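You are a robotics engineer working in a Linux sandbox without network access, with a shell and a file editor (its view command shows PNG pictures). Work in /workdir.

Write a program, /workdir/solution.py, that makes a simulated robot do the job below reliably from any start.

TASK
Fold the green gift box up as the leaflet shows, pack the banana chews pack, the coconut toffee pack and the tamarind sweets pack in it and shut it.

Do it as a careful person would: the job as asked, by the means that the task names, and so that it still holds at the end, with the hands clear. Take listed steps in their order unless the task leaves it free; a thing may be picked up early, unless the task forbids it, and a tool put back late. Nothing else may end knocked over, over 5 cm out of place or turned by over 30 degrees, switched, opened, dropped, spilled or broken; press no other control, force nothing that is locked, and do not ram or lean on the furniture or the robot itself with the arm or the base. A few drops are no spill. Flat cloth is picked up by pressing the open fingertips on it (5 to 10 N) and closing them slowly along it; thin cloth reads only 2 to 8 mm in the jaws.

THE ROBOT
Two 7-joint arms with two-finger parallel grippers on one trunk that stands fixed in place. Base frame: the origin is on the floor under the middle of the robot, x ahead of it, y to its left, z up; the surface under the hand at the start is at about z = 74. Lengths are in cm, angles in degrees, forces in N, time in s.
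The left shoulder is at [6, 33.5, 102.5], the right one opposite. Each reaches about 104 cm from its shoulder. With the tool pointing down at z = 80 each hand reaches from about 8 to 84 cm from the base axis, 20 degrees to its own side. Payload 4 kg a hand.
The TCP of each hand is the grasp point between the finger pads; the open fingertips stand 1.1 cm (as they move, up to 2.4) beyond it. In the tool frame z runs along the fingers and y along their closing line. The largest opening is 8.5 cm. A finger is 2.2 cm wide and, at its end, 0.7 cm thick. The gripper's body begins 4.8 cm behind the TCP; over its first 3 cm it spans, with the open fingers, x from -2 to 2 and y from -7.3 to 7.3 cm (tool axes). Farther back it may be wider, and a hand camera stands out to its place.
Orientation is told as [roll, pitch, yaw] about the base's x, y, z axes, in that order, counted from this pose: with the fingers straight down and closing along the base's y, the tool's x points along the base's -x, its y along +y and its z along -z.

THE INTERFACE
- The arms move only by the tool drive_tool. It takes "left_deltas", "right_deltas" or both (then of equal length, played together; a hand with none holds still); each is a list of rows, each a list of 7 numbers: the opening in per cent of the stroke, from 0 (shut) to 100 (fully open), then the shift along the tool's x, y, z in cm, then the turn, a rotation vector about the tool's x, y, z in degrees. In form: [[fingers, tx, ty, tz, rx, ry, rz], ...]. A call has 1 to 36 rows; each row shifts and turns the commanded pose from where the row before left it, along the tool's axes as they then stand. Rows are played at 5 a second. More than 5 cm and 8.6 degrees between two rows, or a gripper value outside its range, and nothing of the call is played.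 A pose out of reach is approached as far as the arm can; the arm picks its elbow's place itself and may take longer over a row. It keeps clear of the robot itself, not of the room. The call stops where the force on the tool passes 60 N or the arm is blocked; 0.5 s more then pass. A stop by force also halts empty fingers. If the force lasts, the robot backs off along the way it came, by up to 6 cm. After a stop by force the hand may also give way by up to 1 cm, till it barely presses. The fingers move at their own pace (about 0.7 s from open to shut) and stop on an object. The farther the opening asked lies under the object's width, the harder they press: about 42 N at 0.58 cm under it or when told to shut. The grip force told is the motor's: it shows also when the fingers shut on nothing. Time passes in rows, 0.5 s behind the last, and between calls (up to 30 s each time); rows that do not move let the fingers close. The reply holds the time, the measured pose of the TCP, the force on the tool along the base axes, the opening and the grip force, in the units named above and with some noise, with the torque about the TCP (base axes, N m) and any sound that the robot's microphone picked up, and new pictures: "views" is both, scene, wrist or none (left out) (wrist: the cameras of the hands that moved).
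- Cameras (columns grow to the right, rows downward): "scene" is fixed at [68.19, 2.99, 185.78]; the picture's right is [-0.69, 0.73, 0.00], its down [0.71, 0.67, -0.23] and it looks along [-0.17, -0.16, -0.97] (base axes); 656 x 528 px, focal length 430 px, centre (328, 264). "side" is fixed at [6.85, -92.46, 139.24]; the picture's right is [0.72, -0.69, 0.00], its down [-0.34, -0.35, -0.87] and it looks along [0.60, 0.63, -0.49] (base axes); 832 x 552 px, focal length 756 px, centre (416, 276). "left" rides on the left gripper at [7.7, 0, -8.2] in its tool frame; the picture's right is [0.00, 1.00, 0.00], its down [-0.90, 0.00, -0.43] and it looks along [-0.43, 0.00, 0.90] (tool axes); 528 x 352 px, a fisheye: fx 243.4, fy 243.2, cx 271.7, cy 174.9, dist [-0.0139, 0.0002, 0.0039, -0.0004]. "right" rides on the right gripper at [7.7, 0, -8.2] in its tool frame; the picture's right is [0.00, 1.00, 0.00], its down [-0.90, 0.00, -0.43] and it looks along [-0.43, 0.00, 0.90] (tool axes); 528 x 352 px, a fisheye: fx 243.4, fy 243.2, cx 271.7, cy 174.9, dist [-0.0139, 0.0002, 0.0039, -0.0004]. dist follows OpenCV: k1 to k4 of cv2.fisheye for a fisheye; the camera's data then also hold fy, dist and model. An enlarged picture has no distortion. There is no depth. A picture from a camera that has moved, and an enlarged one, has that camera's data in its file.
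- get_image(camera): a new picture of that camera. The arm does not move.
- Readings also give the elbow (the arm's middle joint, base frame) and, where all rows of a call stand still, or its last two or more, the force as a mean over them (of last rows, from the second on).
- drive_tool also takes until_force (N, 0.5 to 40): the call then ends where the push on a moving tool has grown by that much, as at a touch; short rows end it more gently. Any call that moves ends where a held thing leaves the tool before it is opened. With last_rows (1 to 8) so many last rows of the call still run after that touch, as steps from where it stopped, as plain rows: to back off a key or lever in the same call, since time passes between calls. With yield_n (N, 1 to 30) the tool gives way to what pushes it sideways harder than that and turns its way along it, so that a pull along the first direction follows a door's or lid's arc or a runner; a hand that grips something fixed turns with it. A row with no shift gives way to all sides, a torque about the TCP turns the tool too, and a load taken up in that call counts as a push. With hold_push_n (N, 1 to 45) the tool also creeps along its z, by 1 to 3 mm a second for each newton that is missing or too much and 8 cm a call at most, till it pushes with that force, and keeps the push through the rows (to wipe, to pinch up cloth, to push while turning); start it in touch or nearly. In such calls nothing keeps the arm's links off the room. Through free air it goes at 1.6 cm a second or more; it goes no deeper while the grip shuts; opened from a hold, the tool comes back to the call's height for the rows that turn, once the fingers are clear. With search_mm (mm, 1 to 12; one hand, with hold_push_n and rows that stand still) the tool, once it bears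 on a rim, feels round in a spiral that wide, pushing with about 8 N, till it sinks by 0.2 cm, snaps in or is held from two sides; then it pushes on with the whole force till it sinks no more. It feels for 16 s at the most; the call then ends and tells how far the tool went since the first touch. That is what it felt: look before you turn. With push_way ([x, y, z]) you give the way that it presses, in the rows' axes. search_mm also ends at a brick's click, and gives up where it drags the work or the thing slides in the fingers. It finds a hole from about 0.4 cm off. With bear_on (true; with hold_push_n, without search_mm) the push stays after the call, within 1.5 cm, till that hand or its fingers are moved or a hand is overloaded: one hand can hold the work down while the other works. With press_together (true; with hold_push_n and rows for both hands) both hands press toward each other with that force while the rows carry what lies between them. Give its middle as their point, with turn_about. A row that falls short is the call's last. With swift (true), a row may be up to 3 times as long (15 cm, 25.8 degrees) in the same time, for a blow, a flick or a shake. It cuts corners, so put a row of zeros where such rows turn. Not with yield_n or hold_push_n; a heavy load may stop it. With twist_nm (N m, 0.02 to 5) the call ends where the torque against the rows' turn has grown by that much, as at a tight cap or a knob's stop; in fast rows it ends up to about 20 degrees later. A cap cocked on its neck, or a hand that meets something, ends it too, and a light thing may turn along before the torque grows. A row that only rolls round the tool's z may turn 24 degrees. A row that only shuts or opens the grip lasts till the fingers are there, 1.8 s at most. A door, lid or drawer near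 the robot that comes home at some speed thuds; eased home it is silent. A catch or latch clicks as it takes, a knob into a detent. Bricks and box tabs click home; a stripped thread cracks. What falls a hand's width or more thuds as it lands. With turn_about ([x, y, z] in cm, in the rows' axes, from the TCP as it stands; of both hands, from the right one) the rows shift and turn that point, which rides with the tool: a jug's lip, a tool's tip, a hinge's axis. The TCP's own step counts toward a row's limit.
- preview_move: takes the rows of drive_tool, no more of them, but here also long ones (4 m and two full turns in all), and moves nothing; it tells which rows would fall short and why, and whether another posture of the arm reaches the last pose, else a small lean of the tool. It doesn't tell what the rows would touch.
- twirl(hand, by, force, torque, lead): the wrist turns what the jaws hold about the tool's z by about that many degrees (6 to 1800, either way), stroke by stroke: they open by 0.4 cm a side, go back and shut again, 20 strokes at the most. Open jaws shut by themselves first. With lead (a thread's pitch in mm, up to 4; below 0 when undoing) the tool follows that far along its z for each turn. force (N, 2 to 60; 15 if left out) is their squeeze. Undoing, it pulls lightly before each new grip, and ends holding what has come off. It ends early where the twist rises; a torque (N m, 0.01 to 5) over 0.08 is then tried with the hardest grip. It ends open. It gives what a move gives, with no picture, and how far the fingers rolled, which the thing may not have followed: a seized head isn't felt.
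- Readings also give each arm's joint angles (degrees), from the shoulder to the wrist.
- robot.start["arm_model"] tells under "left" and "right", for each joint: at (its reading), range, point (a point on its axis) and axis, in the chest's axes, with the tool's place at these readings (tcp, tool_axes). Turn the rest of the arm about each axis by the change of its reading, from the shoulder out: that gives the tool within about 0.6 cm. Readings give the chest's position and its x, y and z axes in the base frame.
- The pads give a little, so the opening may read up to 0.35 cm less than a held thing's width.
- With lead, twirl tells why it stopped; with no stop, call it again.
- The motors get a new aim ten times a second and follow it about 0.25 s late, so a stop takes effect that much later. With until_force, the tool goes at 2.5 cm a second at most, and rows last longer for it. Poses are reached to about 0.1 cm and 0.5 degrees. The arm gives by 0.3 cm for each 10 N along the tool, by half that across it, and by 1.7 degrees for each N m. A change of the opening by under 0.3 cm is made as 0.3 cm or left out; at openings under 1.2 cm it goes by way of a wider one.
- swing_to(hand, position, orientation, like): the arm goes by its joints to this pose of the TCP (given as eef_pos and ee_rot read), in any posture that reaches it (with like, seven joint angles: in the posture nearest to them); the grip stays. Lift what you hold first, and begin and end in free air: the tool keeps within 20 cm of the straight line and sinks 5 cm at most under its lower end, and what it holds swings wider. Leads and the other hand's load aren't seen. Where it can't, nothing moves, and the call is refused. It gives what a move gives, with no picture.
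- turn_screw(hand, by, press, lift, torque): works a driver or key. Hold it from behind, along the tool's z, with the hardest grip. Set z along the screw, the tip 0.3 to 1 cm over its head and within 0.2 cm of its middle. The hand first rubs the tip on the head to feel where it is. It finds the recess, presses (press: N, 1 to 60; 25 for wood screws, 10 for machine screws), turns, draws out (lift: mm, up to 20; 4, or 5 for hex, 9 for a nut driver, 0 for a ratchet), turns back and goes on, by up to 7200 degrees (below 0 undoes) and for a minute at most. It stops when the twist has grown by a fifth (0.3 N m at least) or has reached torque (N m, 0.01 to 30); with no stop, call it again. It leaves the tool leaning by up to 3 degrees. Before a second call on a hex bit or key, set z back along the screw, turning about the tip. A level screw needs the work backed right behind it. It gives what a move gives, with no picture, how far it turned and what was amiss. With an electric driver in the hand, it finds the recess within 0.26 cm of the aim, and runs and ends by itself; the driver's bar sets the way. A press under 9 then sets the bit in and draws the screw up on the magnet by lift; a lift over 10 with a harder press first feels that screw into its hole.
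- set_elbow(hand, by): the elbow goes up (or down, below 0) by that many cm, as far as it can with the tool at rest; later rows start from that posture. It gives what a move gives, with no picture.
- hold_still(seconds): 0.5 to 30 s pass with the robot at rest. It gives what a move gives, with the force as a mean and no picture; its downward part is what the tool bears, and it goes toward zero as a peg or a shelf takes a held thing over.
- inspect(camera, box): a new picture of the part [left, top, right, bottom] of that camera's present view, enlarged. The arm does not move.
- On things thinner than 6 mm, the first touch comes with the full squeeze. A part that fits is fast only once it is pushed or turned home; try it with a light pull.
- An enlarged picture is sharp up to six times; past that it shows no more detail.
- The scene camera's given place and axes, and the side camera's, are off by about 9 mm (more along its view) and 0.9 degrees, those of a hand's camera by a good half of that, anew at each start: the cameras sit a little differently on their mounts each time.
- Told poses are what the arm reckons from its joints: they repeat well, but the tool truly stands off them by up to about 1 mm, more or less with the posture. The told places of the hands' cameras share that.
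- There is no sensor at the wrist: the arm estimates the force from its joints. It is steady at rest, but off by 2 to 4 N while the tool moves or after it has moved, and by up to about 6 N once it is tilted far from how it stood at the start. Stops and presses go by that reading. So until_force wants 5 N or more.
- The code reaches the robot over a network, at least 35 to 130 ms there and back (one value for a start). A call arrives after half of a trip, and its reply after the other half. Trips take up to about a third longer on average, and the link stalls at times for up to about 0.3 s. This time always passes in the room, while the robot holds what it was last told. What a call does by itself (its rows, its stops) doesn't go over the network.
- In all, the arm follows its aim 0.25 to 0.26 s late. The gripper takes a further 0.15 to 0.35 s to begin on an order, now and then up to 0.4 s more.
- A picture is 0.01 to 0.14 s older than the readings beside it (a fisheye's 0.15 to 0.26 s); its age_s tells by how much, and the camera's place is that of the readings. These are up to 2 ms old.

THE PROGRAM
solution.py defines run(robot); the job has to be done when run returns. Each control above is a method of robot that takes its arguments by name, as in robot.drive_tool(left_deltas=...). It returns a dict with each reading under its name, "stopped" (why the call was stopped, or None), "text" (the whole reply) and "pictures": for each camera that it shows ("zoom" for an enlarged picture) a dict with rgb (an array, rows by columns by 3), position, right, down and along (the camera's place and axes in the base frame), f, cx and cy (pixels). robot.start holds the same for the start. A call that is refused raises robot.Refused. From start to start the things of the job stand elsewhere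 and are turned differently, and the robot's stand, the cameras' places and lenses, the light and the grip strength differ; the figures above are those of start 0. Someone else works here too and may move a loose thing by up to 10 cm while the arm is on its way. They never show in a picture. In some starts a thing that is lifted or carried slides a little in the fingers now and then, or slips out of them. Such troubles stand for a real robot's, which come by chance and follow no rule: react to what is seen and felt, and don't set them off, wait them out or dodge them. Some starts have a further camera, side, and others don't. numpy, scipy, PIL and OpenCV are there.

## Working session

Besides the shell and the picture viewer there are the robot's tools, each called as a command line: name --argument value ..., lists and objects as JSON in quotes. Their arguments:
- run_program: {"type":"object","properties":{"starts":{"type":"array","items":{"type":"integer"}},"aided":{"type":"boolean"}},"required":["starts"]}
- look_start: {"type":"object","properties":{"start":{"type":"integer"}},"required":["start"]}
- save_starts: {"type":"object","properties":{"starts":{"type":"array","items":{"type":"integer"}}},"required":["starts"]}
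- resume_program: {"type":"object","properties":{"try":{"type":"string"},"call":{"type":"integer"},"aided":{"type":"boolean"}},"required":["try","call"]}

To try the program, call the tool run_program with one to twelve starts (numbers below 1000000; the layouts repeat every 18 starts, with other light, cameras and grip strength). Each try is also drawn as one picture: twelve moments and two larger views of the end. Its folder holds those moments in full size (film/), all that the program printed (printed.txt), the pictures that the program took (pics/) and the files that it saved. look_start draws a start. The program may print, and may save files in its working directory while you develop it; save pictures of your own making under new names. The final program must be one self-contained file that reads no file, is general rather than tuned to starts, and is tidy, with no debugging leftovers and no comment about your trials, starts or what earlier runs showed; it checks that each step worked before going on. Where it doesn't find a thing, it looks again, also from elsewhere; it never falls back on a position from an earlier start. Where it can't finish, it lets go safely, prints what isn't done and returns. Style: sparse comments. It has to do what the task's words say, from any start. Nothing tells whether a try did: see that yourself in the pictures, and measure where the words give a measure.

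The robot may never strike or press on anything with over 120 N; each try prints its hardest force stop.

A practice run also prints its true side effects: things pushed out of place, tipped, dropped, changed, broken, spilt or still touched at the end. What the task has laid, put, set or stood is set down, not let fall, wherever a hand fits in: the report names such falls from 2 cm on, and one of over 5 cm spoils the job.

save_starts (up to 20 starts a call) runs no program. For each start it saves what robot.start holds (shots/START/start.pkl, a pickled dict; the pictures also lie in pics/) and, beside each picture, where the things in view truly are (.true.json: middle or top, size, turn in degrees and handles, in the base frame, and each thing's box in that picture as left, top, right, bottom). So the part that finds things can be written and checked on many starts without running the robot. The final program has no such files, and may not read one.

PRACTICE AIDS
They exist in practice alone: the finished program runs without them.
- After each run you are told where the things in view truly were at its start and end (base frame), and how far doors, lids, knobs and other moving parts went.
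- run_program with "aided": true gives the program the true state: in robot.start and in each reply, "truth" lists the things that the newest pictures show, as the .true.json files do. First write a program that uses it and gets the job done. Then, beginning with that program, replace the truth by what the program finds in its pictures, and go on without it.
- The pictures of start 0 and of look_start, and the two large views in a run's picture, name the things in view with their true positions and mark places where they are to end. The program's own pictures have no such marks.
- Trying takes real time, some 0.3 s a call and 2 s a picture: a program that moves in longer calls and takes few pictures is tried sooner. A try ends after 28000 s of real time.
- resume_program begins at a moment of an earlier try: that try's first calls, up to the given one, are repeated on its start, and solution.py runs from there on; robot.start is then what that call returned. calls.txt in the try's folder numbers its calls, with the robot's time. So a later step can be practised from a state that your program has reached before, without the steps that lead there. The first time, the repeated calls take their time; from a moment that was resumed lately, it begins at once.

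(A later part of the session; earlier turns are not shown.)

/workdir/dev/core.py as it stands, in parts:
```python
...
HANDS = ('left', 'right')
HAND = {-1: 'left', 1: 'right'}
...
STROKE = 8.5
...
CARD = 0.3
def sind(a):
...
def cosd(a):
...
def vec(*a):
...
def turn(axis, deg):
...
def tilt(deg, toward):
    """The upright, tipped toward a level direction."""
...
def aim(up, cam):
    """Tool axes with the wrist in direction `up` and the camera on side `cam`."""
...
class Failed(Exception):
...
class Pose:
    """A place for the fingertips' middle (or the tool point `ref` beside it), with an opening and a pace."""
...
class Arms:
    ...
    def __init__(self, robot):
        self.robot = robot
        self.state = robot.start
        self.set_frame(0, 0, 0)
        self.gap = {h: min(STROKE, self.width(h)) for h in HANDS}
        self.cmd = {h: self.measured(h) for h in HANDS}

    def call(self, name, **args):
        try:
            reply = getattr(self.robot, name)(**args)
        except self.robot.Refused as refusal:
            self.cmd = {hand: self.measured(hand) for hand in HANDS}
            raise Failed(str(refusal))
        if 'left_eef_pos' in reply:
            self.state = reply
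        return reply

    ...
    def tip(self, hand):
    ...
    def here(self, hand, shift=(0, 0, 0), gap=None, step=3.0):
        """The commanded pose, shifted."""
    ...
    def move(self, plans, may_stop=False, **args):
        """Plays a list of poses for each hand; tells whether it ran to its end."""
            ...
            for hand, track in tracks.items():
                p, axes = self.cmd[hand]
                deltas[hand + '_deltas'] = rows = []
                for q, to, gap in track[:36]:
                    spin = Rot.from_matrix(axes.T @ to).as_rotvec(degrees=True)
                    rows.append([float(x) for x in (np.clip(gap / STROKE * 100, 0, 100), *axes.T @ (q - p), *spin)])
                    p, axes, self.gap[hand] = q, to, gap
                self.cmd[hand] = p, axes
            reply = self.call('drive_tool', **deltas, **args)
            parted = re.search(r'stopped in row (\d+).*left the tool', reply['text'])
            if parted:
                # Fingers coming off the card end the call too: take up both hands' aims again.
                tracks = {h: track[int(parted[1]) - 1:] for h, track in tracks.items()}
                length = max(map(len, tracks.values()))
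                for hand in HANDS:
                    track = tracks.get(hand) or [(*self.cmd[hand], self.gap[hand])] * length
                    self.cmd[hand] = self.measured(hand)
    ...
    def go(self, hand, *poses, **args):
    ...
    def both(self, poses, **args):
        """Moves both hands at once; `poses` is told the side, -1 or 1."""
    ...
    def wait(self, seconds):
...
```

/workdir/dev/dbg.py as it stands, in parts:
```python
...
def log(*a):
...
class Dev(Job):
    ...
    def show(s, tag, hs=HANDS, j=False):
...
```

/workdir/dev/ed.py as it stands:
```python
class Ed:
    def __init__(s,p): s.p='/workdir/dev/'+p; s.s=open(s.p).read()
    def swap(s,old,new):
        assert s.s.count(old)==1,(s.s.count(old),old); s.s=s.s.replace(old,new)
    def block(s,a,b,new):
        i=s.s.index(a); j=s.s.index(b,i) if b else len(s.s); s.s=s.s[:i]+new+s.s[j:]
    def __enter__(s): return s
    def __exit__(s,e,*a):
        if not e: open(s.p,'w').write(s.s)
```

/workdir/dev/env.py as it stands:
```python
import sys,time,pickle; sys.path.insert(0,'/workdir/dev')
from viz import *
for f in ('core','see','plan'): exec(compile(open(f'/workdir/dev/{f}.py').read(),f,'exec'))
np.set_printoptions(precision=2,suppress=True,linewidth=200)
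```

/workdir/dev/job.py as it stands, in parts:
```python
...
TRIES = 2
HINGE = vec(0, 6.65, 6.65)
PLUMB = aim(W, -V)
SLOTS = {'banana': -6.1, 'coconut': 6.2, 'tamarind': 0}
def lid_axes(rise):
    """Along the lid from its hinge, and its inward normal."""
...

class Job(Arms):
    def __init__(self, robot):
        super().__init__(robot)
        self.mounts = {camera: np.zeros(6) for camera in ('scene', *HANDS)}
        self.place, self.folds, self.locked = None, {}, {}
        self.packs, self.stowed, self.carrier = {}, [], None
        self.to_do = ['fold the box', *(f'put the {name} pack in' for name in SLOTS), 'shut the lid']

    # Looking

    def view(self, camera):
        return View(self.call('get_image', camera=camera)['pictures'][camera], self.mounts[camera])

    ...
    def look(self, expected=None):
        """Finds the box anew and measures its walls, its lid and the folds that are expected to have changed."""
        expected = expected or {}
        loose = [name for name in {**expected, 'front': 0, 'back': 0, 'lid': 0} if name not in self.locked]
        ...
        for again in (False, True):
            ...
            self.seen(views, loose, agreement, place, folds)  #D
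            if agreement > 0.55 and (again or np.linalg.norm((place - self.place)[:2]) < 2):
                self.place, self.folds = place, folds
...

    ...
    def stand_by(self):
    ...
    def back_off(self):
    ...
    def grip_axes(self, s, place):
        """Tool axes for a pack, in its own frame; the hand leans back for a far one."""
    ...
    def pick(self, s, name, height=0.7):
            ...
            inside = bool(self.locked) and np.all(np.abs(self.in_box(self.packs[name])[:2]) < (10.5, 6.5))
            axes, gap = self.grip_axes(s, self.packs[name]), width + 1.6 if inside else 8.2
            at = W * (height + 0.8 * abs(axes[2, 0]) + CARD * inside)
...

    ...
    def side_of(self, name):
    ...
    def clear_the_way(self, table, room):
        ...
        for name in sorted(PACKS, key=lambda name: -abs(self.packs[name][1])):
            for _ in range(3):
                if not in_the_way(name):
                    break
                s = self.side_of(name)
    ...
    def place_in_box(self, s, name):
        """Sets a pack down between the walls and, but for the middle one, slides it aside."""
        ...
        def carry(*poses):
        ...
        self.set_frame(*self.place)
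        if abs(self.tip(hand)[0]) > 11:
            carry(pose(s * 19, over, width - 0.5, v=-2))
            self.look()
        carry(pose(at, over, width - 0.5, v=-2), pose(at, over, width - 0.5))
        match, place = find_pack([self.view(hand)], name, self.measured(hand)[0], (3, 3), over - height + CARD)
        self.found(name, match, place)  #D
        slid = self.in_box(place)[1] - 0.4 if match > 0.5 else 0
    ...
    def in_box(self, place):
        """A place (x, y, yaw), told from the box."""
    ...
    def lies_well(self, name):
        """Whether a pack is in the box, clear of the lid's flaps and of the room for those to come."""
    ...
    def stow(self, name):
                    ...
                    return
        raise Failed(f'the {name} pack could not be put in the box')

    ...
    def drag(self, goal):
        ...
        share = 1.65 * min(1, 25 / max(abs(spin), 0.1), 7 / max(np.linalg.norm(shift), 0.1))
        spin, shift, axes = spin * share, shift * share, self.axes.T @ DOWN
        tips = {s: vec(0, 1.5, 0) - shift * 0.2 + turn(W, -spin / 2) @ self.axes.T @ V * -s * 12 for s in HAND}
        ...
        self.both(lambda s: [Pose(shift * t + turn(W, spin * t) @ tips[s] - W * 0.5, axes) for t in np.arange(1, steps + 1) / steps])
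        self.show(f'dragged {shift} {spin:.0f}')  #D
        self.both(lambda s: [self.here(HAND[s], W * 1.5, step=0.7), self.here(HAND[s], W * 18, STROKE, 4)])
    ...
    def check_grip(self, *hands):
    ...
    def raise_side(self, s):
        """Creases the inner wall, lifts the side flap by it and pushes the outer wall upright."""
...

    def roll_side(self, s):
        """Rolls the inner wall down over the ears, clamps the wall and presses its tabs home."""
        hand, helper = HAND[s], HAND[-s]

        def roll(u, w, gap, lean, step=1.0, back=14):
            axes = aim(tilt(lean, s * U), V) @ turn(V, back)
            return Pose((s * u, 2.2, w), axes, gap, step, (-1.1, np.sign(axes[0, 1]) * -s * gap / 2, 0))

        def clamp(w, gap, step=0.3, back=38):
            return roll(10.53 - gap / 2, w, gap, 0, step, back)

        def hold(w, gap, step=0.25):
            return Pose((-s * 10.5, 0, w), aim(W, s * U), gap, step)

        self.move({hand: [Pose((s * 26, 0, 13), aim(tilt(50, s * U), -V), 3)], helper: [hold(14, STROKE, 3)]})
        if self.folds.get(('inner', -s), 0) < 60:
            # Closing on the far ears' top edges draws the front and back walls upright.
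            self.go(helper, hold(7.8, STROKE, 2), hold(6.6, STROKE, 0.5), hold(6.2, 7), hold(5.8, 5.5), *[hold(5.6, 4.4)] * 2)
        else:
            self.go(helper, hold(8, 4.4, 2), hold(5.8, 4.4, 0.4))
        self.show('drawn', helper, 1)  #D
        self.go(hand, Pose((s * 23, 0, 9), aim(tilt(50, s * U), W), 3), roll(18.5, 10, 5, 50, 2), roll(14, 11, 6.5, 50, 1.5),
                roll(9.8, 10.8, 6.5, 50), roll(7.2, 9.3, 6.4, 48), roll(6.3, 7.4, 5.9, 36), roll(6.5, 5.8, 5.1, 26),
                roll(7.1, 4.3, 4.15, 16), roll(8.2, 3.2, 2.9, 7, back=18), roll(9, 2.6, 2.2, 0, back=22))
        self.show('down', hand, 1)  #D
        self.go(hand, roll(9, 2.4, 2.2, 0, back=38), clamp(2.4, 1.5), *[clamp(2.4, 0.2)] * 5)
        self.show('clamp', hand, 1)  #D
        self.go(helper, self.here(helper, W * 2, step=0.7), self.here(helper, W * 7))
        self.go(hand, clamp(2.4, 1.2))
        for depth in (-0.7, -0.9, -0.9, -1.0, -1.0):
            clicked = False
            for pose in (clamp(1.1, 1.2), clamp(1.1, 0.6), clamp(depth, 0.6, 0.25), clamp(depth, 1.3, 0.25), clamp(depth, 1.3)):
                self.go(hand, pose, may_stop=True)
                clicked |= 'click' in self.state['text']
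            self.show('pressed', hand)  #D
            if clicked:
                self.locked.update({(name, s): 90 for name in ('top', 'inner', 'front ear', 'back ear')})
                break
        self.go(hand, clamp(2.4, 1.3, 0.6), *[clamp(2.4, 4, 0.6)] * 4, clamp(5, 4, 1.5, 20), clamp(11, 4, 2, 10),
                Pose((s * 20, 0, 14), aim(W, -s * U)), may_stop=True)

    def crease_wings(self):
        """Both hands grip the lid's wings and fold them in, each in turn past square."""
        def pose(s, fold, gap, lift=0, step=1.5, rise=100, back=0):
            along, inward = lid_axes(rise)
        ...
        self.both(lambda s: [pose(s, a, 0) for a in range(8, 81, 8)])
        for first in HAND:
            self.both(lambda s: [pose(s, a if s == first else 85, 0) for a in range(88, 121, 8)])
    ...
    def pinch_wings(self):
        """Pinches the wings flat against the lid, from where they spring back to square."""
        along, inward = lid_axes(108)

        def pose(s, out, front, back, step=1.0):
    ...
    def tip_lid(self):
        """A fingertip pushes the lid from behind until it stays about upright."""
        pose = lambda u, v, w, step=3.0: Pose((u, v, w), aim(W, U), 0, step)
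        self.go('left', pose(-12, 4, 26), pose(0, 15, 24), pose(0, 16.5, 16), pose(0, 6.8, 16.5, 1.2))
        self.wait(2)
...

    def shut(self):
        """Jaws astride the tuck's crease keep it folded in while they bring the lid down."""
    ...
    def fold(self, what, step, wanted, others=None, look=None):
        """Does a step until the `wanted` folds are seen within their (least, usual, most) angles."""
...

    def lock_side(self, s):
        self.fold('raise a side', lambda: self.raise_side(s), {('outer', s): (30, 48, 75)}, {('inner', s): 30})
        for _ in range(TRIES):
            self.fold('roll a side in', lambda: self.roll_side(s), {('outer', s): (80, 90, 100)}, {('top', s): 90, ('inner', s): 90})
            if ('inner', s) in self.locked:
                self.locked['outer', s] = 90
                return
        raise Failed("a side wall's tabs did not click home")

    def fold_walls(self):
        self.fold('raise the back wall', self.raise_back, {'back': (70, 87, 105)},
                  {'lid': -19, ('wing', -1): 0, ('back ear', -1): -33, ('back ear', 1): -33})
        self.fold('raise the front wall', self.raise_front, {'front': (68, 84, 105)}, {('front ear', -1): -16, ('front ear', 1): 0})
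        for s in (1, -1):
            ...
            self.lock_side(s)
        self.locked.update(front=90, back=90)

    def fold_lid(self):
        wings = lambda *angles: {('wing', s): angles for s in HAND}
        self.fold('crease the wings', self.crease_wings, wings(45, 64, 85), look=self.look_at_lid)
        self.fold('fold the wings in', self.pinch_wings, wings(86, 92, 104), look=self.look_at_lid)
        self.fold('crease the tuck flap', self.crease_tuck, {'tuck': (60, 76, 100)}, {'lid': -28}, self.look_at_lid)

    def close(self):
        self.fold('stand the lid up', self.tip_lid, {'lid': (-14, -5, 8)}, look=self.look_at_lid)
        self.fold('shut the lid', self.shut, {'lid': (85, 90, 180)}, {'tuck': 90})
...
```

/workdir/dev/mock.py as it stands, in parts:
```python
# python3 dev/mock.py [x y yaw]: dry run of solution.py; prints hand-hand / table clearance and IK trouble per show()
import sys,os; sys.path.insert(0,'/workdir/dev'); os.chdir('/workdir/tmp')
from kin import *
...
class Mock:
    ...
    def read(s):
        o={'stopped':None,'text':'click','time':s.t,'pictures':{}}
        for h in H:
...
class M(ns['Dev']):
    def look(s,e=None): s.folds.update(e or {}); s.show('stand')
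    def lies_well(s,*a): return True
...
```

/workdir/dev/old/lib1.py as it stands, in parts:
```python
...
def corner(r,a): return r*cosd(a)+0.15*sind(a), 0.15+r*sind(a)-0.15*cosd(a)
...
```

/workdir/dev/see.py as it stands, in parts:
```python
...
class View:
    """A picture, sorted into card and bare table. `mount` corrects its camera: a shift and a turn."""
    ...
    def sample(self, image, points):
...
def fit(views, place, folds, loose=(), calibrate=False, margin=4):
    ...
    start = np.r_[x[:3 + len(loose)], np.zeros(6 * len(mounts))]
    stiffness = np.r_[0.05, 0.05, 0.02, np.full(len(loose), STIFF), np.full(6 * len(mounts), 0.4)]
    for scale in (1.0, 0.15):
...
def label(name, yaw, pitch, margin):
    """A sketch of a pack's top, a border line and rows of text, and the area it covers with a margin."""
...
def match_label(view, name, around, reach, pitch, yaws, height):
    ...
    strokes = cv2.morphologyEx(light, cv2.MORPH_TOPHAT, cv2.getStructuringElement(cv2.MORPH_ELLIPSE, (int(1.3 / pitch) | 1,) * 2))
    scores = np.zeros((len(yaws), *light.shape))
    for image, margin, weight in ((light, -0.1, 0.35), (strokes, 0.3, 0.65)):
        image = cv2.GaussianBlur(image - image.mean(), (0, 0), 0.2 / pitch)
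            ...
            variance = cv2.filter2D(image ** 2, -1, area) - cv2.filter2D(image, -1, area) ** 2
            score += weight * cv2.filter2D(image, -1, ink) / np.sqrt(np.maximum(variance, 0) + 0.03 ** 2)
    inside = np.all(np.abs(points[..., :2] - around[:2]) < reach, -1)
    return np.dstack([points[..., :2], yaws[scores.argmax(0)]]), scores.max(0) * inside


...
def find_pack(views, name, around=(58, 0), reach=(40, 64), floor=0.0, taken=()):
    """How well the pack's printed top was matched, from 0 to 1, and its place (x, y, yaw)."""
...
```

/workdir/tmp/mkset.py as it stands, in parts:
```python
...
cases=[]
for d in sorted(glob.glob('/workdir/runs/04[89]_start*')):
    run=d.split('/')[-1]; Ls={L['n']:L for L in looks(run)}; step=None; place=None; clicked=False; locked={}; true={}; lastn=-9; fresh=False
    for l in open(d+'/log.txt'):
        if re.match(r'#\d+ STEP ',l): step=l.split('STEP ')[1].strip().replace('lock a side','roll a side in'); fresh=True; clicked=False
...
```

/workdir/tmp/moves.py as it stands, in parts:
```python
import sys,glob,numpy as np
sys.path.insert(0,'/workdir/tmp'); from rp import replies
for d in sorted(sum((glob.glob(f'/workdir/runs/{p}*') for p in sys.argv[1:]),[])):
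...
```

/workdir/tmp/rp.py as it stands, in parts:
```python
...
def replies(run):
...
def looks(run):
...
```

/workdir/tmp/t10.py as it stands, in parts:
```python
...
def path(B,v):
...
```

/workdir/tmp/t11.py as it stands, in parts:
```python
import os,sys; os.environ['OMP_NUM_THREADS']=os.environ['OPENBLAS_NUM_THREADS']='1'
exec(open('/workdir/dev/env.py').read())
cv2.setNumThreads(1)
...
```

```bash
cd /workdir; cat > /tmp/e.py <<'EOF'
import sys; sys.path.insert(0, '/workdir/dev')
from ed import Ed
with Ed('see.py') as e:
    e.swap("np.full(len(loose), STIFF)", "np.full(len(loose), 0.04)")
    e.swap("""    scores = np.zeros((len(yaws), *light.shape))
""", """    scores, card = np.zeros((len(yaws), *light.shape)), view.sample(view.card, points)
""")
    e.swap("""            score += weight * cv2.filter2D(image, -1, ink) / np.sqrt(np.maximum(variance, 0) + 0.03 ** 2)
""", """            score += weight * cv2.filter2D(image, -1, ink) / np.sqrt(np.maximum(variance, 0) + 0.03 ** 2)
            if margin < 0:
                score -= cv2.filter2D(card, -1, area)
""")
with Ed('core.py') as e:
    e.swap("""        self.state = robot.start
""", """        self.state, self.clicks = robot.start, 0
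""")
    e.swap("""        if 'left_eef_pos' in reply:
""", """        self.clicks += len(re.findall('heard:.*click', reply['text']))
        if 'left_eef_pos' in reply:
""")
with Ed('job.py') as e:
    e.swap("agreement > 0.55 and (again or np.linalg.norm((place - self.place)[:2]) < 2):",
           "agreement > 0.55 if again else agreement > 0.75 and np.linalg.norm((place - self.place)[:2]) < 2:")
    e.block("        spin, shift, axes = spin * share", "        self.show(f'dragged", """        spin, shift = spin * share, shift * share
        steps = int(max(abs(spin) / 4, np.linalg.norm(shift) / 1.2, 1))

        def pose(s, t, w, step=3.0):
            first = vec(0, 1.5, 0) - shift * 0.2 + turn(W, -spin / 2) @ self.axes.T @ V * -s * 12
            at = lambda t: shift * t + turn(W, spin * t) @ first
            # Leaning back, the fingertips ride over the creases.
            return Pose(at(t) + W * w, aim(tilt(8, at(0) - at(1)), self.axes.T @ -U), 0, step)

        self.both(lambda s: [pose(s, 0, 7, 4), pose(s, 0, 1.3, 2), pose(s, 0, -0.15, 0.5)], may_stop=True)
        self.both(lambda s: [pose(s, t, -0.15) for t in np.arange(1, steps + 1) / steps], may_stop=True)
""")
    e.swap("""axes, gap = self.grip_axes(s, self.packs[name]), width + 1.6 if inside else 8.2""",
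           """axes, gap = self.grip_axes(s, self.packs[name]), width + 0.9 if inside else 8.2""")
    e.swap("""        if abs(self.tip(hand)[0]) > 11:
            carry(pose(s * 19, over, width - 0.5, v=-2))
            self.look()
        carry(pose(at, over, width - 0.5, v=-2), pose(at, over, width - 0.5))
""", """        if abs(self.tip(hand)[0]) > 11:
            carry(pose(s * 19, over, width - 0.5, v=-8))
            self.look()
            carry(pose(s * 14, over, width - 0.5, v=-12), pose(at, over, width - 0.5, v=-12))
        carry(pose(at, over, width - 0.5))
""")
    e.block("        for _ in range(3):\n            s = self.side_of(name)\n            try:", "        raise Failed(f'the {name} pack could not be put", """        for spare_tries in (3, 2, 1, 0):
            s, set_down = self.side_of(name), True
            try:
                self.place_in_box(s, name)
            except Failed as trouble:
                log('TROUBLE', trouble); self.show('trouble', j=True)  #D
                set_down = False
                self.back_off()
                self.look()
            self.go(HAND[s], Pose((SLOTS[name] * 0.6, -1, 15), PLUMB, STROKE))
            above, others = self.view(HAND[s]), [place for other, place in self.packs.items() if other != name]
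            self.stand_by()
            self.look()
            match, place = find_pack([above], name, self.place, (9, 12), CARD, others)
            self.found(name, match, place)  #D
            if match > 0.42:
                self.packs[name] = place
                log('   in box', self.in_box(place))  #D
                if self.lies_well(name) and (set_down or spare_tries < 3):
                    self.stowed.append(name)
                    return
""")
    e.block("    def roll_side(self, s):", "    def crease_wings", '''    def roll_side(self, s):
        """Rolls the inner wall down over the ears and clamps it against the outer wall."""
        hand, helper = HAND[s], HAND[-s]

        def roll(u, w, gap, lean, step=1.0, back=27):
            return over_wall(s, (u, 1, w), gap, lean, back, step)

        def hold(w, gap, step=0.25):
            return Pose((-s * 10.5, 0, w), aim(W, s * U), gap, step)

        self.move({hand: [Pose((s * 26, 0, 13), aim(tilt(50, s * U), -V), 3)], helper: [hold(14, STROKE, 3)]})
        if self.locked:
            self.go(helper, hold(8, 4.4, 2), hold(5.8, 4.4, 0.4))
        else:
            # Closing on the far ears' top edges draws the front and back walls upright.
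            self.go(helper, hold(7.8, STROKE, 2), hold(6.6, STROKE, 0.5), hold(6.2, 7), hold(5.8, 5.5), *[hold(5.6, 4.4)] * 2)
        self.show('drawn', helper, 1)  #D
        self.go(hand, Pose((s * 23, 0, 9), aim(tilt(50, s * U), W), 3), roll(18.5, 10, 5, 50, 2), roll(14, 11, 6.5, 50, 1.5),
                roll(9.8, 10.8, 6.5, 50), roll(7.2, 9.3, 6.4, 48), roll(6.3, 7.4, 5.9, 36), roll(6.5, 5.8, 5.1, 26),
                roll(7.1, 4.3, 4.15, 16), roll(8.2, 3.2, 2.9, 7, back=29), roll(9, 2.6, 2.2, 0, back=32))
        self.show('down', hand, 1)  #D
        self.go(hand, over_wall(s, (9, 2.2, 2.4), 2.2, 0, 38, 0.7), clamp(s, 2.4, 1.5), *[clamp(s, 2.4, 0.2)] * 5)
        self.show('clamp', hand, 1)  #D
        self.go(helper, self.here(helper, W * 2, step=0.7), self.here(helper, W * 7))
        self.press_home(s)

    def press_home(self, s):
        """The jaws' linkage bears on the wall's top while they work the inner wall's tabs into their slots."""
        hand, clicks = HAND[s], self.clicks
        self.go(hand, clamp(s, 2.4, 1.2))
        for depth in (-0.7, -0.9, -0.9, -1.0, -1.0):
            for w, gap, step in ((1.1, 1.2, 0.3), (1.1, 0.6, 0.3), (depth, 0.6, 0.25), (depth, 1.3, 0.25), (depth, 1.3, 0.3)):
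                self.go(hand, clamp(s, w, gap, step), may_stop=True)
            self.show('pressed', hand)  #D
            if self.clicks > clicks:
                self.locked.update({(name, s): 90 for name in ('outer', 'top', 'inner', 'front ear', 'back ear')}, front=90, back=90)
                break
        self.go(hand, clamp(s, 2.4, 1.3, 0.6), *[clamp(s, 2.4, 4, 0.6)] * 4, clamp(s, 5, 4, 1.5, 30), clamp(s, 11, 4, 2, 24),
                Pose((s * 20, 0, 14), aim(W, -s * U)), may_stop=True)

    def press_again(self, s):
        self.go(HAND[s], Pose((s * 20, 0, 14), aim(W, -s * U), 6), clamp(s, 11, 6, 2, 24), clamp(s, 5, 6, 1, 30), clamp(s, 2.4, 5),
                *[clamp(s, 2.4, 0.2)] * 5)
        self.press_home(s)

''')
    e.swap("""class Job(Arms):
""", '''def over_wall(s, at, gap, lean, back, step):
    """Jaws astride a side wall, leaning out and back; `at` is the inner fingertip's low corner."""
    axes = aim(tilt(lean, s * U), V) @ turn(V, back)
    return Pose(vec(s, 1, 1) * at, axes, gap, step, (-1.1, np.sign(axes[0, 1]) * -s * gap / 2, 0))


def clamp(s, w, gap, step=0.3, back=38):
    return over_wall(s, (10.53 - gap / 2, 2.2, w), gap, 0, back, step)


class Job(Arms):
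''')
    e.block("        def pose(s, fold, gap, lift=0, step=1.5, rise=100, back=0):", "        for first in HAND:", '''        def pose(s, fold, gap, lift=0, step=1.5, rise=100):
            along, inward = lid_axes(rise)
            out = s * U * cosd(fold) + inward * sind(fold)
            return Pose(HINGE + s * 9.7 * U + along * (8.3 + lift) + out * 3.3, aim(along + out * 0.25, -out), gap, step)

        found = {s: np.clip(self.folds.get(('wing', s), 0), 0, 70) for s in HAND}
        rise = 90 - self.folds['lid']
        self.both(lambda s: [Pose((s * 17, 5, 23), aim(W, -s * U), 8), pose(s, found[s], 8, 6, 3, rise), pose(s, found[s], 8, rise=rise),
                             pose(s, found[s], 4, rise=rise / 2 + 50), pose(s, found[s], 2), *[pose(s, found[s], 0)] * 4])
        self.show('wings', HANDS, 1)  #D
        self.check_grip(*HANDS)
        self.both(lambda s: [pose(s, a, 0) for a in np.linspace(found[s], 80, 11)])
''')
    e.swap("        along, inward = lid_axes(108)\n", "        along, inward = lid_axes(93 - self.folds['lid'])\n")
    e.block("        pose = lambda u, v, w, step=3.0: Pose((u, v, w), aim(W, U), 0, step)\n        self.go('left', pose(-12, 4, 26), pose(0, 15", "    def shut", """        pose = lambda u, v, w, step=3.0: Pose((u, v, w), aim(tilt(25, -U), U), 0, step)
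        self.go('left', pose(-19, 3, 20), pose(-18, 16.5, 17), pose(0, 16.5, 17), pose(0, 6.8, 17, 1.2))
        self.wait(2)
        self.go('left', pose(0, 12, 17.5, 1.2), pose(-17, 12, 20), pose(-19, 2, 20))

""")
    e.block("    def lock_side(self, s):", "    def fold_walls", """    def lock_side(self, s):
        def roll_or_press():
            (self.press_again if self.folds['outer', s] > 80 else self.roll_side)(s)

        self.fold('raise a side', lambda: self.raise_side(s), {('outer', s): (30, 48, 75)}, {('inner', s): 33})
        for _ in range(TRIES):
            self.fold('roll a side in', roll_or_press, {('outer', s): (80, 90, 110)}, {('top', s): 90, ('inner', s): 90})
            if ('inner', s) in self.locked:
                return
        raise Failed("a side wall's tabs did not click home")

""")
    e.swap("        self.locked.update(front=90, back=90)\n", "")
    e.swap("{'back': (70, 87, 105)},\n                  {'lid': -19, ('wing', -1): 0, ('back ear', -1): -33, ('back ear', 1): -33})",
           "{'back': (65, 86, 120)},\n                  {'lid': -17, ('wing', -1): 4, ('back ear', -1): -24, ('back ear', 1): -24})")
    e.swap("{'front': (68, 84, 105)}", "{'front': (65, 84, 120)}")
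    e.swap("wings(45, 64, 85), look=self.look_at_lid)", "wings(45, 64, 110), {'lid': -15}, self.look_at_lid)")
    e.swap("wings(86, 92, 104), look=self.look_at_lid)", "wings(85, 93, 120), {'lid': -17}, self.look_at_lid)")
    e.swap("{'tuck': (60, 76, 100)}", "{'tuck': (55, 76, 120)}")
    e.swap("{'lid': (-14, -5, 8)}", "{'lid': (-15, -6, 15)}")
with Ed('mock.py') as e:
    e.swap("'text':'click'", "'text':'heard: click'")
    e.swap("s.folds.update(e or {}); s.show('stand')", "s.folds.update(e or {}); s.folds.update(s.locked); s.show('stand')")
EOF
python3 /tmp/e.py; dev/mk; python3 dev/mock.py | grep -v "stand" ; echo; python3 dev/mock.py 55 9 -95 | grep IK
```

```text
  20s hold:
  27s edge -0.00:
  31s pried:
  40s hold:
  45s wing: table 1.1 llink
  52s 160:
  93s hold:
  98s edge -0.00:
 102s pried:
 110s hold:
 115s ear: table 1.1 rlink right j4=139
 122s 150: table 0.7 rblock
 159s hold:
 197s hold: left j7=160
 234s hold:
 239s edge -0.00:
 243s pried:
 277s drawn: left j7=160
 287s down: left j7=159
 289s clamp:
 297s pressed:
 320s hold:
 325s edge 0.00:
 329s pried:
 362s drawn:
 372s down:
 374s clamp:
 382s pressed:
 406s wings:
 439s pinched: left j7=160
 459s holds: left j7=159
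 464s tuck:
 468s folded:
 490s gripped: left j7=160
 499s down:
 512s gripped: left j7=158
 522s down:
 537s gripped:
 547s down:
 583s low:
 586s shut:

 315s stand: left IK 74.1 left j7=175 [-26  36 -45  92  27  64 159] [  4  34 -34  90  21  62 132]
 400s stand: left j7=162 right IK 50.1 right j7=175 [-26  36 -45  92  27  64 159] [  4  34 -34  90  21  62 132]
```

```bash
cd /workdir; cat > tmp/t13.py <<'EOF'
# in-box / hover pack matches on recorded pictures
import os,sys,re,glob; os.environ['OMP_NUM_THREADS']=os.environ['OPENBLAS_NUM_THREADS']='1'
exec(open('/workdir/dev/env.py').read()); sys.path.insert(0,'/workdir/tmp'); from rp import *
cv2.setNumThreads(1); import multiprocessing as mp
def one(run):
    R=replies(run); Ls=looks(run); lines=open(f'/workdir/runs/{run}/log.txt').read().split('\n'); out=[]
    M=dict(zip(('left','right'),[m for _,m in Ls[-1]['views'][1:]]))
    for l,nx in zip(lines,lines[1:]):
        m=re.match(r'#(\d+) (banana|coconut|tamarind) (\S+)',l)
        if not m or 'in box' not in nx: continue
        n=int(m[1]); L=[L for L in Ls if L['n']<=n][-1]
        k=n
        while R[k][0]!='drive_tool': k-=1
        while R[k][0]!='get_image': k-=1
        h,c=pic(R[k][1]); name=m[2]
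        T=[t for _,o in R[:n+1] for t in o.get('truth',[]) if t['name'].startswith(name)][-1]
        match,p=find_pack([View(c,M[h])],name,L['place'],(9,12),CARD)
        out.append(f"{name[:3]} {m[3]}->{match:.2f}"+(f" e{np.linalg.norm(p[:2]-T['centre'][:2]):.1f}" if p is not None else ''))
    return run,out
with mp.Pool(2) as p:
    for r,o in p.map(one,[d.split('/')[-1] for d in sorted(glob.glob('/workdir/runs/04[89]_start*')) if 'in box' in open(d+'/log.txt').read()]): print(r,*o)
EOF
time python3 tmp/t13.py
```

```text
048_start13
048_start4
048_start9
049_start0 ban 0.60->0.56 e0.0 ban 0.57->0.54 e0.1 ban 0.58->0.55 e0.2
049_start1 ban 0.58->0.58 e0.2 coc 0.76->0.76 e0.2 tam 0.79->0.79 e0.1
049_start10 ban 0.66->0.66 e0.3 coc 0.76->0.76 e0.1 tam 0.84->0.84 e0.1
049_start12 ban 0.61->0.59 e0.1 ban 0.61->0.59 e0.0 ban 0.60->0.58 e0.1
049_start14 ban 0.54->0.54 e0.1 coc 0.74->0.74 e0.0 tam 0.85->0.85 e0.1
049_start5 ban 0.61->0.61 e0.1 coc 0.76->0.76 e0.1 tam 0.82->0.82 e0.1
049_start6 ban 0.55->0.55 e0.2 coc 0.75->0.75 e0.1 tam 0.83->0.83 e0.2
049_start8 ban 0.59->0.52 e0.1 ban 0.60->0.00 ban 0.61->0.42 e0.3
real	0m17.955s
user	0m28.829s
sys	0m0.796s
```

```bash
cd /workdir; grep -n -B1 "in box" runs/049_start8/log.txt; python3 - <<'EOF'
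import sys; sys.path.insert(0,'/workdir/tmp')
from rp import *
R=replies('049_start8'); print([(k,R[k][0],*R[k][1].get('pictures',{})) for k in range(318,328)])
EOF
python3 tmp/rp.py 049_start8:321,265; grep -n "IK" /dev/null; python3 dev/mock.py | grep IK
```

```text
94-#263 banana 0.59 [44.9 18.8 270.0] err[-6.4 1.0 89.0]
95:   in box [ -7.1  -6.1 360.7]
--
122-#325 banana 0.60 [47.0 19.3 263.0] err[-6.2 1.1 88.0]
123:   in box [ -6.6  -6.1 359.5]
--
140-#365 banana 0.61 [47.1 19.6 263.0] err[-6.1 1.4 88.0]
141:   in box [ -6.9  -6.1 359.5]
[(318, 'get_image', 'left'), (319, 'get_image', 'right'), (320, 'drive_tool'), (321, 'get_image', 'left'), (322, 'drive_tool'), (323, 'inspect', 'zoom'), (324, 'get_image', 'left'), (325, 'get_image', 'right'), (326, 'drive_tool'), (327, 'get_image', 'left')]
 315s stand: left IK 76.6 left j7=175 [-31  27 -43 105  22  56 159] [  5  32 -36  95  21  60 132]
 400s stand: left j7=162 right IK 52.1 right j7=175 [-31  27 -43 105  22  56 159] [  5  32 -36  95  21  60 132]
```

```bash
cd /workdir; sed -i 's/clamp(s, 5, 4, 1.5, 30), clamp(s, 11, 4, 2, 24)/clamp(s, 5, 4, 1.5, 20), clamp(s, 11, 4, 2, 10)/; s/clamp(s, 11, 6, 2, 24), clamp(s, 5, 6, 1, 30)/clamp(s, 11, 6, 2, 10), clamp(s, 5, 6, 1, 20)/' dev/job.py; dev/mk; python3 dev/mock.py | grep IK; grep -n "down: [lr].*[LR]I\|clamp:" -h runs/049_start{0,1,5}/log.txt | cut -c1-120
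```

```text
 315s stand: left IK 76.6 left j7=175 [-31  27 -43 105  22  56 159] [  5  32 -36  95  21  60 132]
 400s stand: left j7=162 right IK 52.1 right j6=-117 [-31  27 -43 105  22  56 159] [  5  32 -36  95  21  60 132]
58:#156 down: l[-10.0 3.3 3.3] F[4 -1 5] g2.16[28 36 13 121 -16 3 -3] box[-0.2 0.5 0.3] LFE90 LO90 LT24 LI135 LW4
59:#157 clamp: l[-10.6 3.4 3.3] F[4 3 3] g1.01[34 40 14 136 -13 -32 -13] box[-0.2 0.6 0.3] LT52 LI125
70:#191 down: r[9.8 3.3 3.6] F[-0 -1 7] g2.24[68 49 40 98 -32 27 -18] box[-0.0 -0.0 0.1] RT19 RI137 RO90 RBE90
71:#192 clamp: r[10.4 3.2 3.4] F[-1 1 6] g0.92[80 53 44 110 -35 4 -23] box[-0.0 -0.0 0.1] RT56 RI123
49:#135 down: l[-10.1 3.2 3.2] F[1 2 3] g1.92[28 35 13 122 -15 2 -4] box[-0.0 0.4 0.6] LT29 LI134 LO90 LBE90 LW4
51:#137 clamp: l[-10.6 3.1 3.2] F[-0 2 2] g1.16[32 40 12 137 -13 -32 -11] box[-0.2 0.4 0.6] LT49 LI126
63:#176 down: r[9.8 3.2 3.5] F[-1 -2 4] g2.32[71 50 44 98 -36 28 -16] box[0.1 -0.1 0.0] RBE90 RT19 RI137 RO90 RFE90
64:#177 clamp: r[10.5 3.3 3.4] F[-0 0 -0] g1.00[82 54 46 111 -40 5 -20] box[0.1 -0.1 0.0] RT53 RI124
56:#152 down: l[-9.8 3.4 3.4] F[1 -2 6] g2.24[27 35 12 121 -12 3 -5] box[0.0 0.2 0.5] LT25 LI133 LO90 LBE90 LW4
58:#154 clamp: l[-10.6 3.1 3.1] F[1 -2 4] g0.96[32 40 12 137 -12 -32 -11] box[-0.2 0.2 0.6] LT55 LI124
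70:#189 down: r[10.0 3.1 3.3] F[1 0 5] g2.00[21 52 -41 97 -107 -50 77] box[0.0 -0.0 -0.2] RBE90 RO90 RT28 RI134
72:#191 clamp: r[10.6 3.0 3.1] F[2 0 4] g0.91[33 51 -30 109 -83 -51 44] box[0.1 -0.0 -0.2] RT56 RI123
99:#268 down: l[-3.5 0.5 1.1] F[0 -2 3] g4.99 box[0.1 -0.1 -0.1] LID-28
```

View /workdir/tmp/m.png

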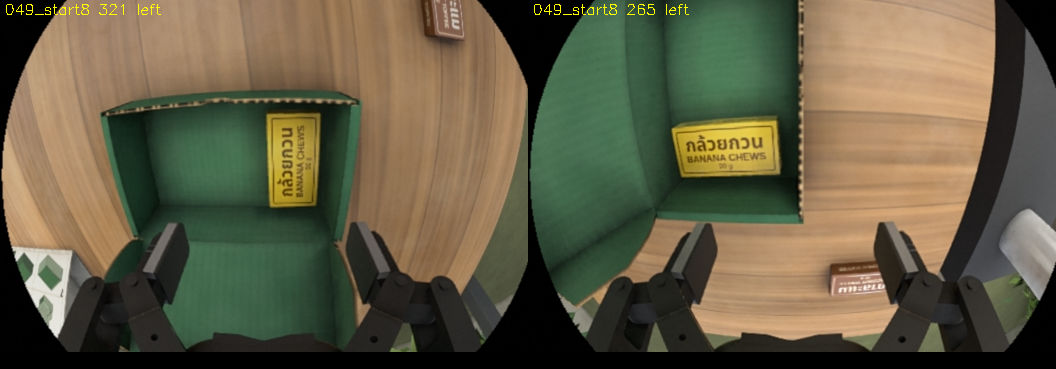

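```bash
cd /workdir; cat > /tmp/e.py <<'EOF'
import sys; sys.path.insert(0, '/workdir/dev')
from ed import Ed
with Ed('see.py') as e:
    e.block("    light = np.log(view.sample(view.rgb[..., 1]", "    inside = np.all", """    light = np.log(view.sample(view.rgb[..., 1], points) + 1) * (-1 if name == 'banana' else 1)
    card = view.sample(view.card, points)
    clear = 1.001 - view.sample(cv2.dilate(view.card.astype(np.uint8), np.ones((5, 5))), points)
    blur = lambda image, width: cv2.GaussianBlur(image, (0, 0), width / pitch)
    light = light * clear + (1 - clear) * blur(light * clear, 1) / blur(clear, 1)
    strokes = cv2.morphologyEx(light, cv2.MORPH_TOPHAT, cv2.getStructuringElement(cv2.MORPH_ELLIPSE, (int(1.3 / pitch) | 1,) * 2))
    scores = np.array([-cv2.filter2D(card, -1, label(name, yaw, pitch, 0)[1]) for yaw in yaws])
    for image, margin, weight in ((light, -0.1, 0.35), (strokes, 0.3, 0.65)):
        image = blur(image - image.mean(), 0.2)
        for score, yaw in zip(scores, yaws):
            ink, area = label(name, yaw, pitch, margin)
            variance = cv2.filter2D(image ** 2, -1, area) - cv2.filter2D(image, -1, area) ** 2
            score += weight * cv2.filter2D(image, -1, ink) / np.sqrt(np.maximum(variance, 0) + 0.03 ** 2)
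""")
EOF
python3 /tmp/e.py; time python3 tmp/t13.py; sed -n 1,40p tmp/t7.py
```

```text
048_start13
048_start4
048_start9
049_start0 ban 0.60->0.53 e0.3 ban 0.57->0.53 e0.2 ban 0.58->0.55 e0.1
049_start1 ban 0.58->0.46 e0.6 coc 0.76->0.76 e0.2 tam 0.79->0.79 e0.1
049_start10 ban 0.66->0.61 e0.1 coc 0.76->0.77 e0.1 tam 0.84->0.85 e0.1
049_start12 ban 0.61->0.49 e0.2 ban 0.61->0.48 e0.2 ban 0.60->0.52 e0.2
049_start14 ban 0.54->0.58 e0.3 coc 0.74->0.75 e0.0 tam 0.85->0.85 e0.1
049_start5 ban 0.61->0.63 e0.2 coc 0.76->0.77 e0.1 tam 0.82->0.82 e0.1
049_start6 ban 0.55->0.62 e0.3 coc 0.75->0.77 e0.1 tam 0.83->0.84 e0.2
049_start8 ban 0.59->0.60 e0.1 ban 0.60->0.59 e0.2 ban 0.61->0.59 e0.3
exec(open('/workdir/dev/env.py').read())
from multiprocessing import Pool
import glob
S=[]
for r in sorted(glob.glob('/workdir/runs/047_*'))+['/workdir/runs/046_start1','/workdir/runs/046_start9']:
    L=pickle.load(open(r+'/looks.pkl','rb')); f=open(r+'/replies.pkl','rb'); T={}
    for k in range(7): T.update({t['name'].split()[0]:t for t in pickle.load(f)[1].get('truth',[])})
    for v,m in L['views'][:3]: S.append((r[-11:],v,m,T))
def f(s):
    cv2.setNumThreads(1); r,v,m,T=s; v=View(dict(v,rgb=cv2.imdecode(v['rgb'],1)),m); out=[]
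    for n in PACKS:
        sc,p=find_pack([v],n); out.append((sc,np.linalg.norm(p[:2]-T[n]['centre'][:2]) if sc else 99))
    return out
with Pool(2) as P: R=np.array(P.map(f,S)).reshape(-1,3,3,2)
for j,n in enumerate(PACKS):
    good=R[:,:,j,0]*(R[:,:,j,1]<1.3); bad=R[:,:,j,0]*(R[:,:,j,1]>=1.3)
    print(n,'scene',np.sort(good[:,0]).round(2),'\n  hand',np.sort(good[:,1:].max(1)).round(2),'\n  bad',np.sort(bad.ravel())[-5:])
real	0m15.762s
user	0m28.989s
sys	0m0.564s
```

```bash
cd /workdir; wc -l dev/*.py; cat dev/core.py
```

```text
   193 dev/core.py
    80 dev/dbg.py
     9 dev/ed.py
     4 dev/env.py
   709 dev/job.py
    10 dev/joints.py
   108 dev/kin.py
   126 dev/lid.py
    61 dev/mock.py
    13 dev/mont.py
   226 dev/ops.py
    78 dev/plan.py
    25 dev/replay.py
   265 dev/see.py
    23 dev/viz.py
  1930 total
import re

import cv2
import numpy as np
from scipy.optimize import least_squares
from scipy.spatial.transform import Rotation as Rot

HANDS = ('left', 'right')
HAND = {-1: 'left', 1: 'right'}
DOWN = np.diag([-1., 1., -1.])
U, V, W = np.eye(3)
STROKE = 8.5
TABLE = 74.0
CARD = 0.3


def sind(a):
    return np.sin(np.radians(a))


def cosd(a):
    return np.cos(np.radians(a))


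def vec(*a):
    return np.array(a, float)


def unit(a):
    return a / (np.linalg.norm(a, axis=-1, keepdims=True) + 1e-12)


def turn(axis, deg):
    return Rot.from_rotvec(unit(axis) * np.radians(deg)).as_matrix()


def wrap(a, period=360):
    return (a + period / 2) % period - period / 2


def tilt(deg, toward):
    """The upright, tipped toward a level direction."""
    return W * cosd(deg) + unit(toward) * sind(deg)


def aim(up, cam):
    """Tool axes with the wrist in direction `up` and the camera on side `cam`."""
    z = -unit(up)
    x = unit(cam - z * (cam @ z))
    return np.stack([x, np.cross(z, x), z], 1)


def reach(gap):
    """How far the fingertips stand beyond the TCP at this opening."""
    return np.sqrt(5.75 ** 2 - (gap / 2 - 0.57) ** 2) - 3.3


def between(start, end, steps):
    """Even steps from one (position, axes, opening) to another."""
    spin = Rot.from_matrix(start[1].T @ end[1]).as_rotvec()
    return [(start[0] + (end[0] - start[0]) * t, start[1] @ Rot.from_rotvec(spin * t).as_matrix(),
             start[2] + (end[2] - start[2]) * t) for t in np.arange(1, steps + 1) / steps]


class Failed(Exception):
    pass


class Pose:
    """A place for the fingertips' middle (or the tool point `ref` beside it), with an opening and a pace."""

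    def __init__(self, at, axes, gap=0.0, step=3.0, ref=(0, 0, 0)):
        self.axes, self.gap, self.step = axes, gap, step
        self.tcp = vec(*at) - axes @ (vec(*ref) + W * reach(gap))


class Arms:
    """Plays poses given in the box's frame: u to the right, v toward the lid, w up from the table."""

    def __init__(self, robot):
        self.robot = robot
        self.state, self.clicks = robot.start, 0
        self.set_frame(0, 0, 0)
        self.gap = {h: min(STROKE, self.width(h)) for h in HANDS}
        self.cmd = {h: self.measured(h) for h in HANDS}

    def call(self, name, **args):
        try:
            reply = getattr(self.robot, name)(**args)
        except self.robot.Refused as refusal:
            self.cmd = {hand: self.measured(hand) for hand in HANDS}
            raise Failed(str(refusal))
        self.clicks += len(re.findall('heard:.*click', reply['text']))
        if 'left_eef_pos' in reply:
            self.state = reply
        return reply

    def measured(self, hand):
        axes = Rot.from_euler('xyz', self.state[hand + '_ee_rot'], degrees=True).as_matrix() @ DOWN
        return vec(*self.state[hand + '_eef_pos']), axes

    def set_frame(self, x, y, yaw):
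        self.origin, self.axes = vec(x, y, TABLE), turn(W, yaw)

    def tip(self, hand):
        p, axes = self.measured(hand)
        return self.axes.T @ (p + axes[:, 2] * reach(min(STROKE, self.width(hand))) - self.origin)

    def width(self, hand):
        return self.state[hand + '_gripper_width']

    def force(self, hand):
        return self.axes.T @ vec(*self.state[hand + '_contact_force'])

    def here(self, hand, shift=(0, 0, 0), gap=None, step=3.0):
        """The commanded pose, shifted."""
        p, axes = self.cmd[hand]
        pose = Pose((0, 0, 0), self.axes.T @ axes, self.gap[hand] if gap is None else gap, step)
        pose.tcp = self.axes.T @ (p - self.origin) + shift
        return pose

    def anchor(self, *hands):
        """Rows are relative, so small errors add up: in free air, take the readings' word."""
        for hand in hands:
            p, axes = self.measured(hand)
            self.cmd[hand] = p, between((*self.cmd[hand], 0), (p, axes, 0), 2)[0][1]

    def rows(self, hand, poses):
        track, outward = [(*self.cmd[hand], self.gap[hand])], V if hand == 'left' else -V
        for pose in poses:
            stops = [(self.origin + self.axes @ pose.tcp, self.axes @ pose.axes, pose.gap)]
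            spin = Rot.from_matrix(stops[0][1] @ track[-1][1].T).as_rotvec(degrees=True)
            p, axes, gap = between(track[-1], stops[0], 2)[0]
            if abs(spin[2]) > 120 and axes[:, 0] @ outward > 0:
                # The wrist only has the range to turn its camera round by the inner side.
                stops.insert(0, (p, turn(spin, 180) @ axes, gap))
            for q, to, gap in stops:
                p, axes, _ = track[-1]
                steps = max(np.linalg.norm(q - p) / pose.step, np.degrees(Rot.from_matrix(axes.T @ to).magnitude()) / 8, 1)
                track += between(track[-1], (q, to, gap), int(np.ceil(steps - 1e-6)))
        return track[1:]

    def move(self, plans, may_stop=False, **args):
        """Plays a list of poses for each hand; tells whether it ran to its end."""
        tracks = {h: self.rows(h, poses) for h, poses in plans.items()}
        length = max(map(len, tracks.values()))
        tracks = {h: track + track[-1:] * (length - len(track)) for h, track in tracks.items()}
        while any(tracks.values()):
            deltas = {}
            for hand, track in tracks.items():
                p, axes = self.cmd[hand]
                deltas[hand + '_deltas'] = rows = []
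                for q, to, gap in track[:36]:
                    spin = Rot.from_matrix(axes.T @ to).as_rotvec(degrees=True)
                    rows.append([float(x) for x in (np.clip(gap / STROKE * 100, 0, 100), *axes.T @ (q - p), *spin)])
                    p, axes, self.gap[hand] = q, to, gap
                self.cmd[hand] = p, axes
            reply = self.call('drive_tool', **deltas, **args)
            parted = re.search(r'stopped in row (\d+).*left the tool', reply['text'])
            if parted:
                # Fingers coming off the card end the call too: take up both hands' aims again.
                tracks = {h: track[int(parted[1]) - 1:] for h, track in tracks.items()}
                length = max(map(len, tracks.values()))
                for hand in HANDS:
                    track = tracks.get(hand) or [(*self.cmd[hand], self.gap[hand])] * length
                    self.cmd[hand] = self.measured(hand)
                    tracks[hand] = between((*self.cmd[hand], track[0][2]), track[0], 3) + track[1:]
                continue
            short = [h for h in HANDS if reply['stopped'] or h + ' hand out of reach' in reply['text']]
            for hand in short:
                self.cmd[hand] = self.measured(hand)
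            if short and not may_stop:
                raise Failed(reply['stopped'] or f'the {short[0]} hand fell short')
            if short:
                return False
            tracks = {h: track[36:] for h, track in tracks.items()}
        return True

    def go(self, hand, *poses, **args):
        return self.move({hand: poses}, **args)

    def both(self, poses, **args):
        """Moves both hands at once; `poses` is told the side, -1 or 1."""
        return self.move({hand: poses(s) for s, hand in HAND.items()}, **args)

    def wait(self, seconds):
        self.call('hold_still', seconds=seconds)

    def swing(self, hand, position, axes, like):
        angles = Rot.from_matrix(axes @ DOWN).as_euler('xyz', degrees=True)
        self.call('swing_to', hand=hand, position=[float(x) for x in position],
                  orientation=[float(x) for x in angles], like=list(like))
        self.cmd[hand] = vec(*position), axes
```

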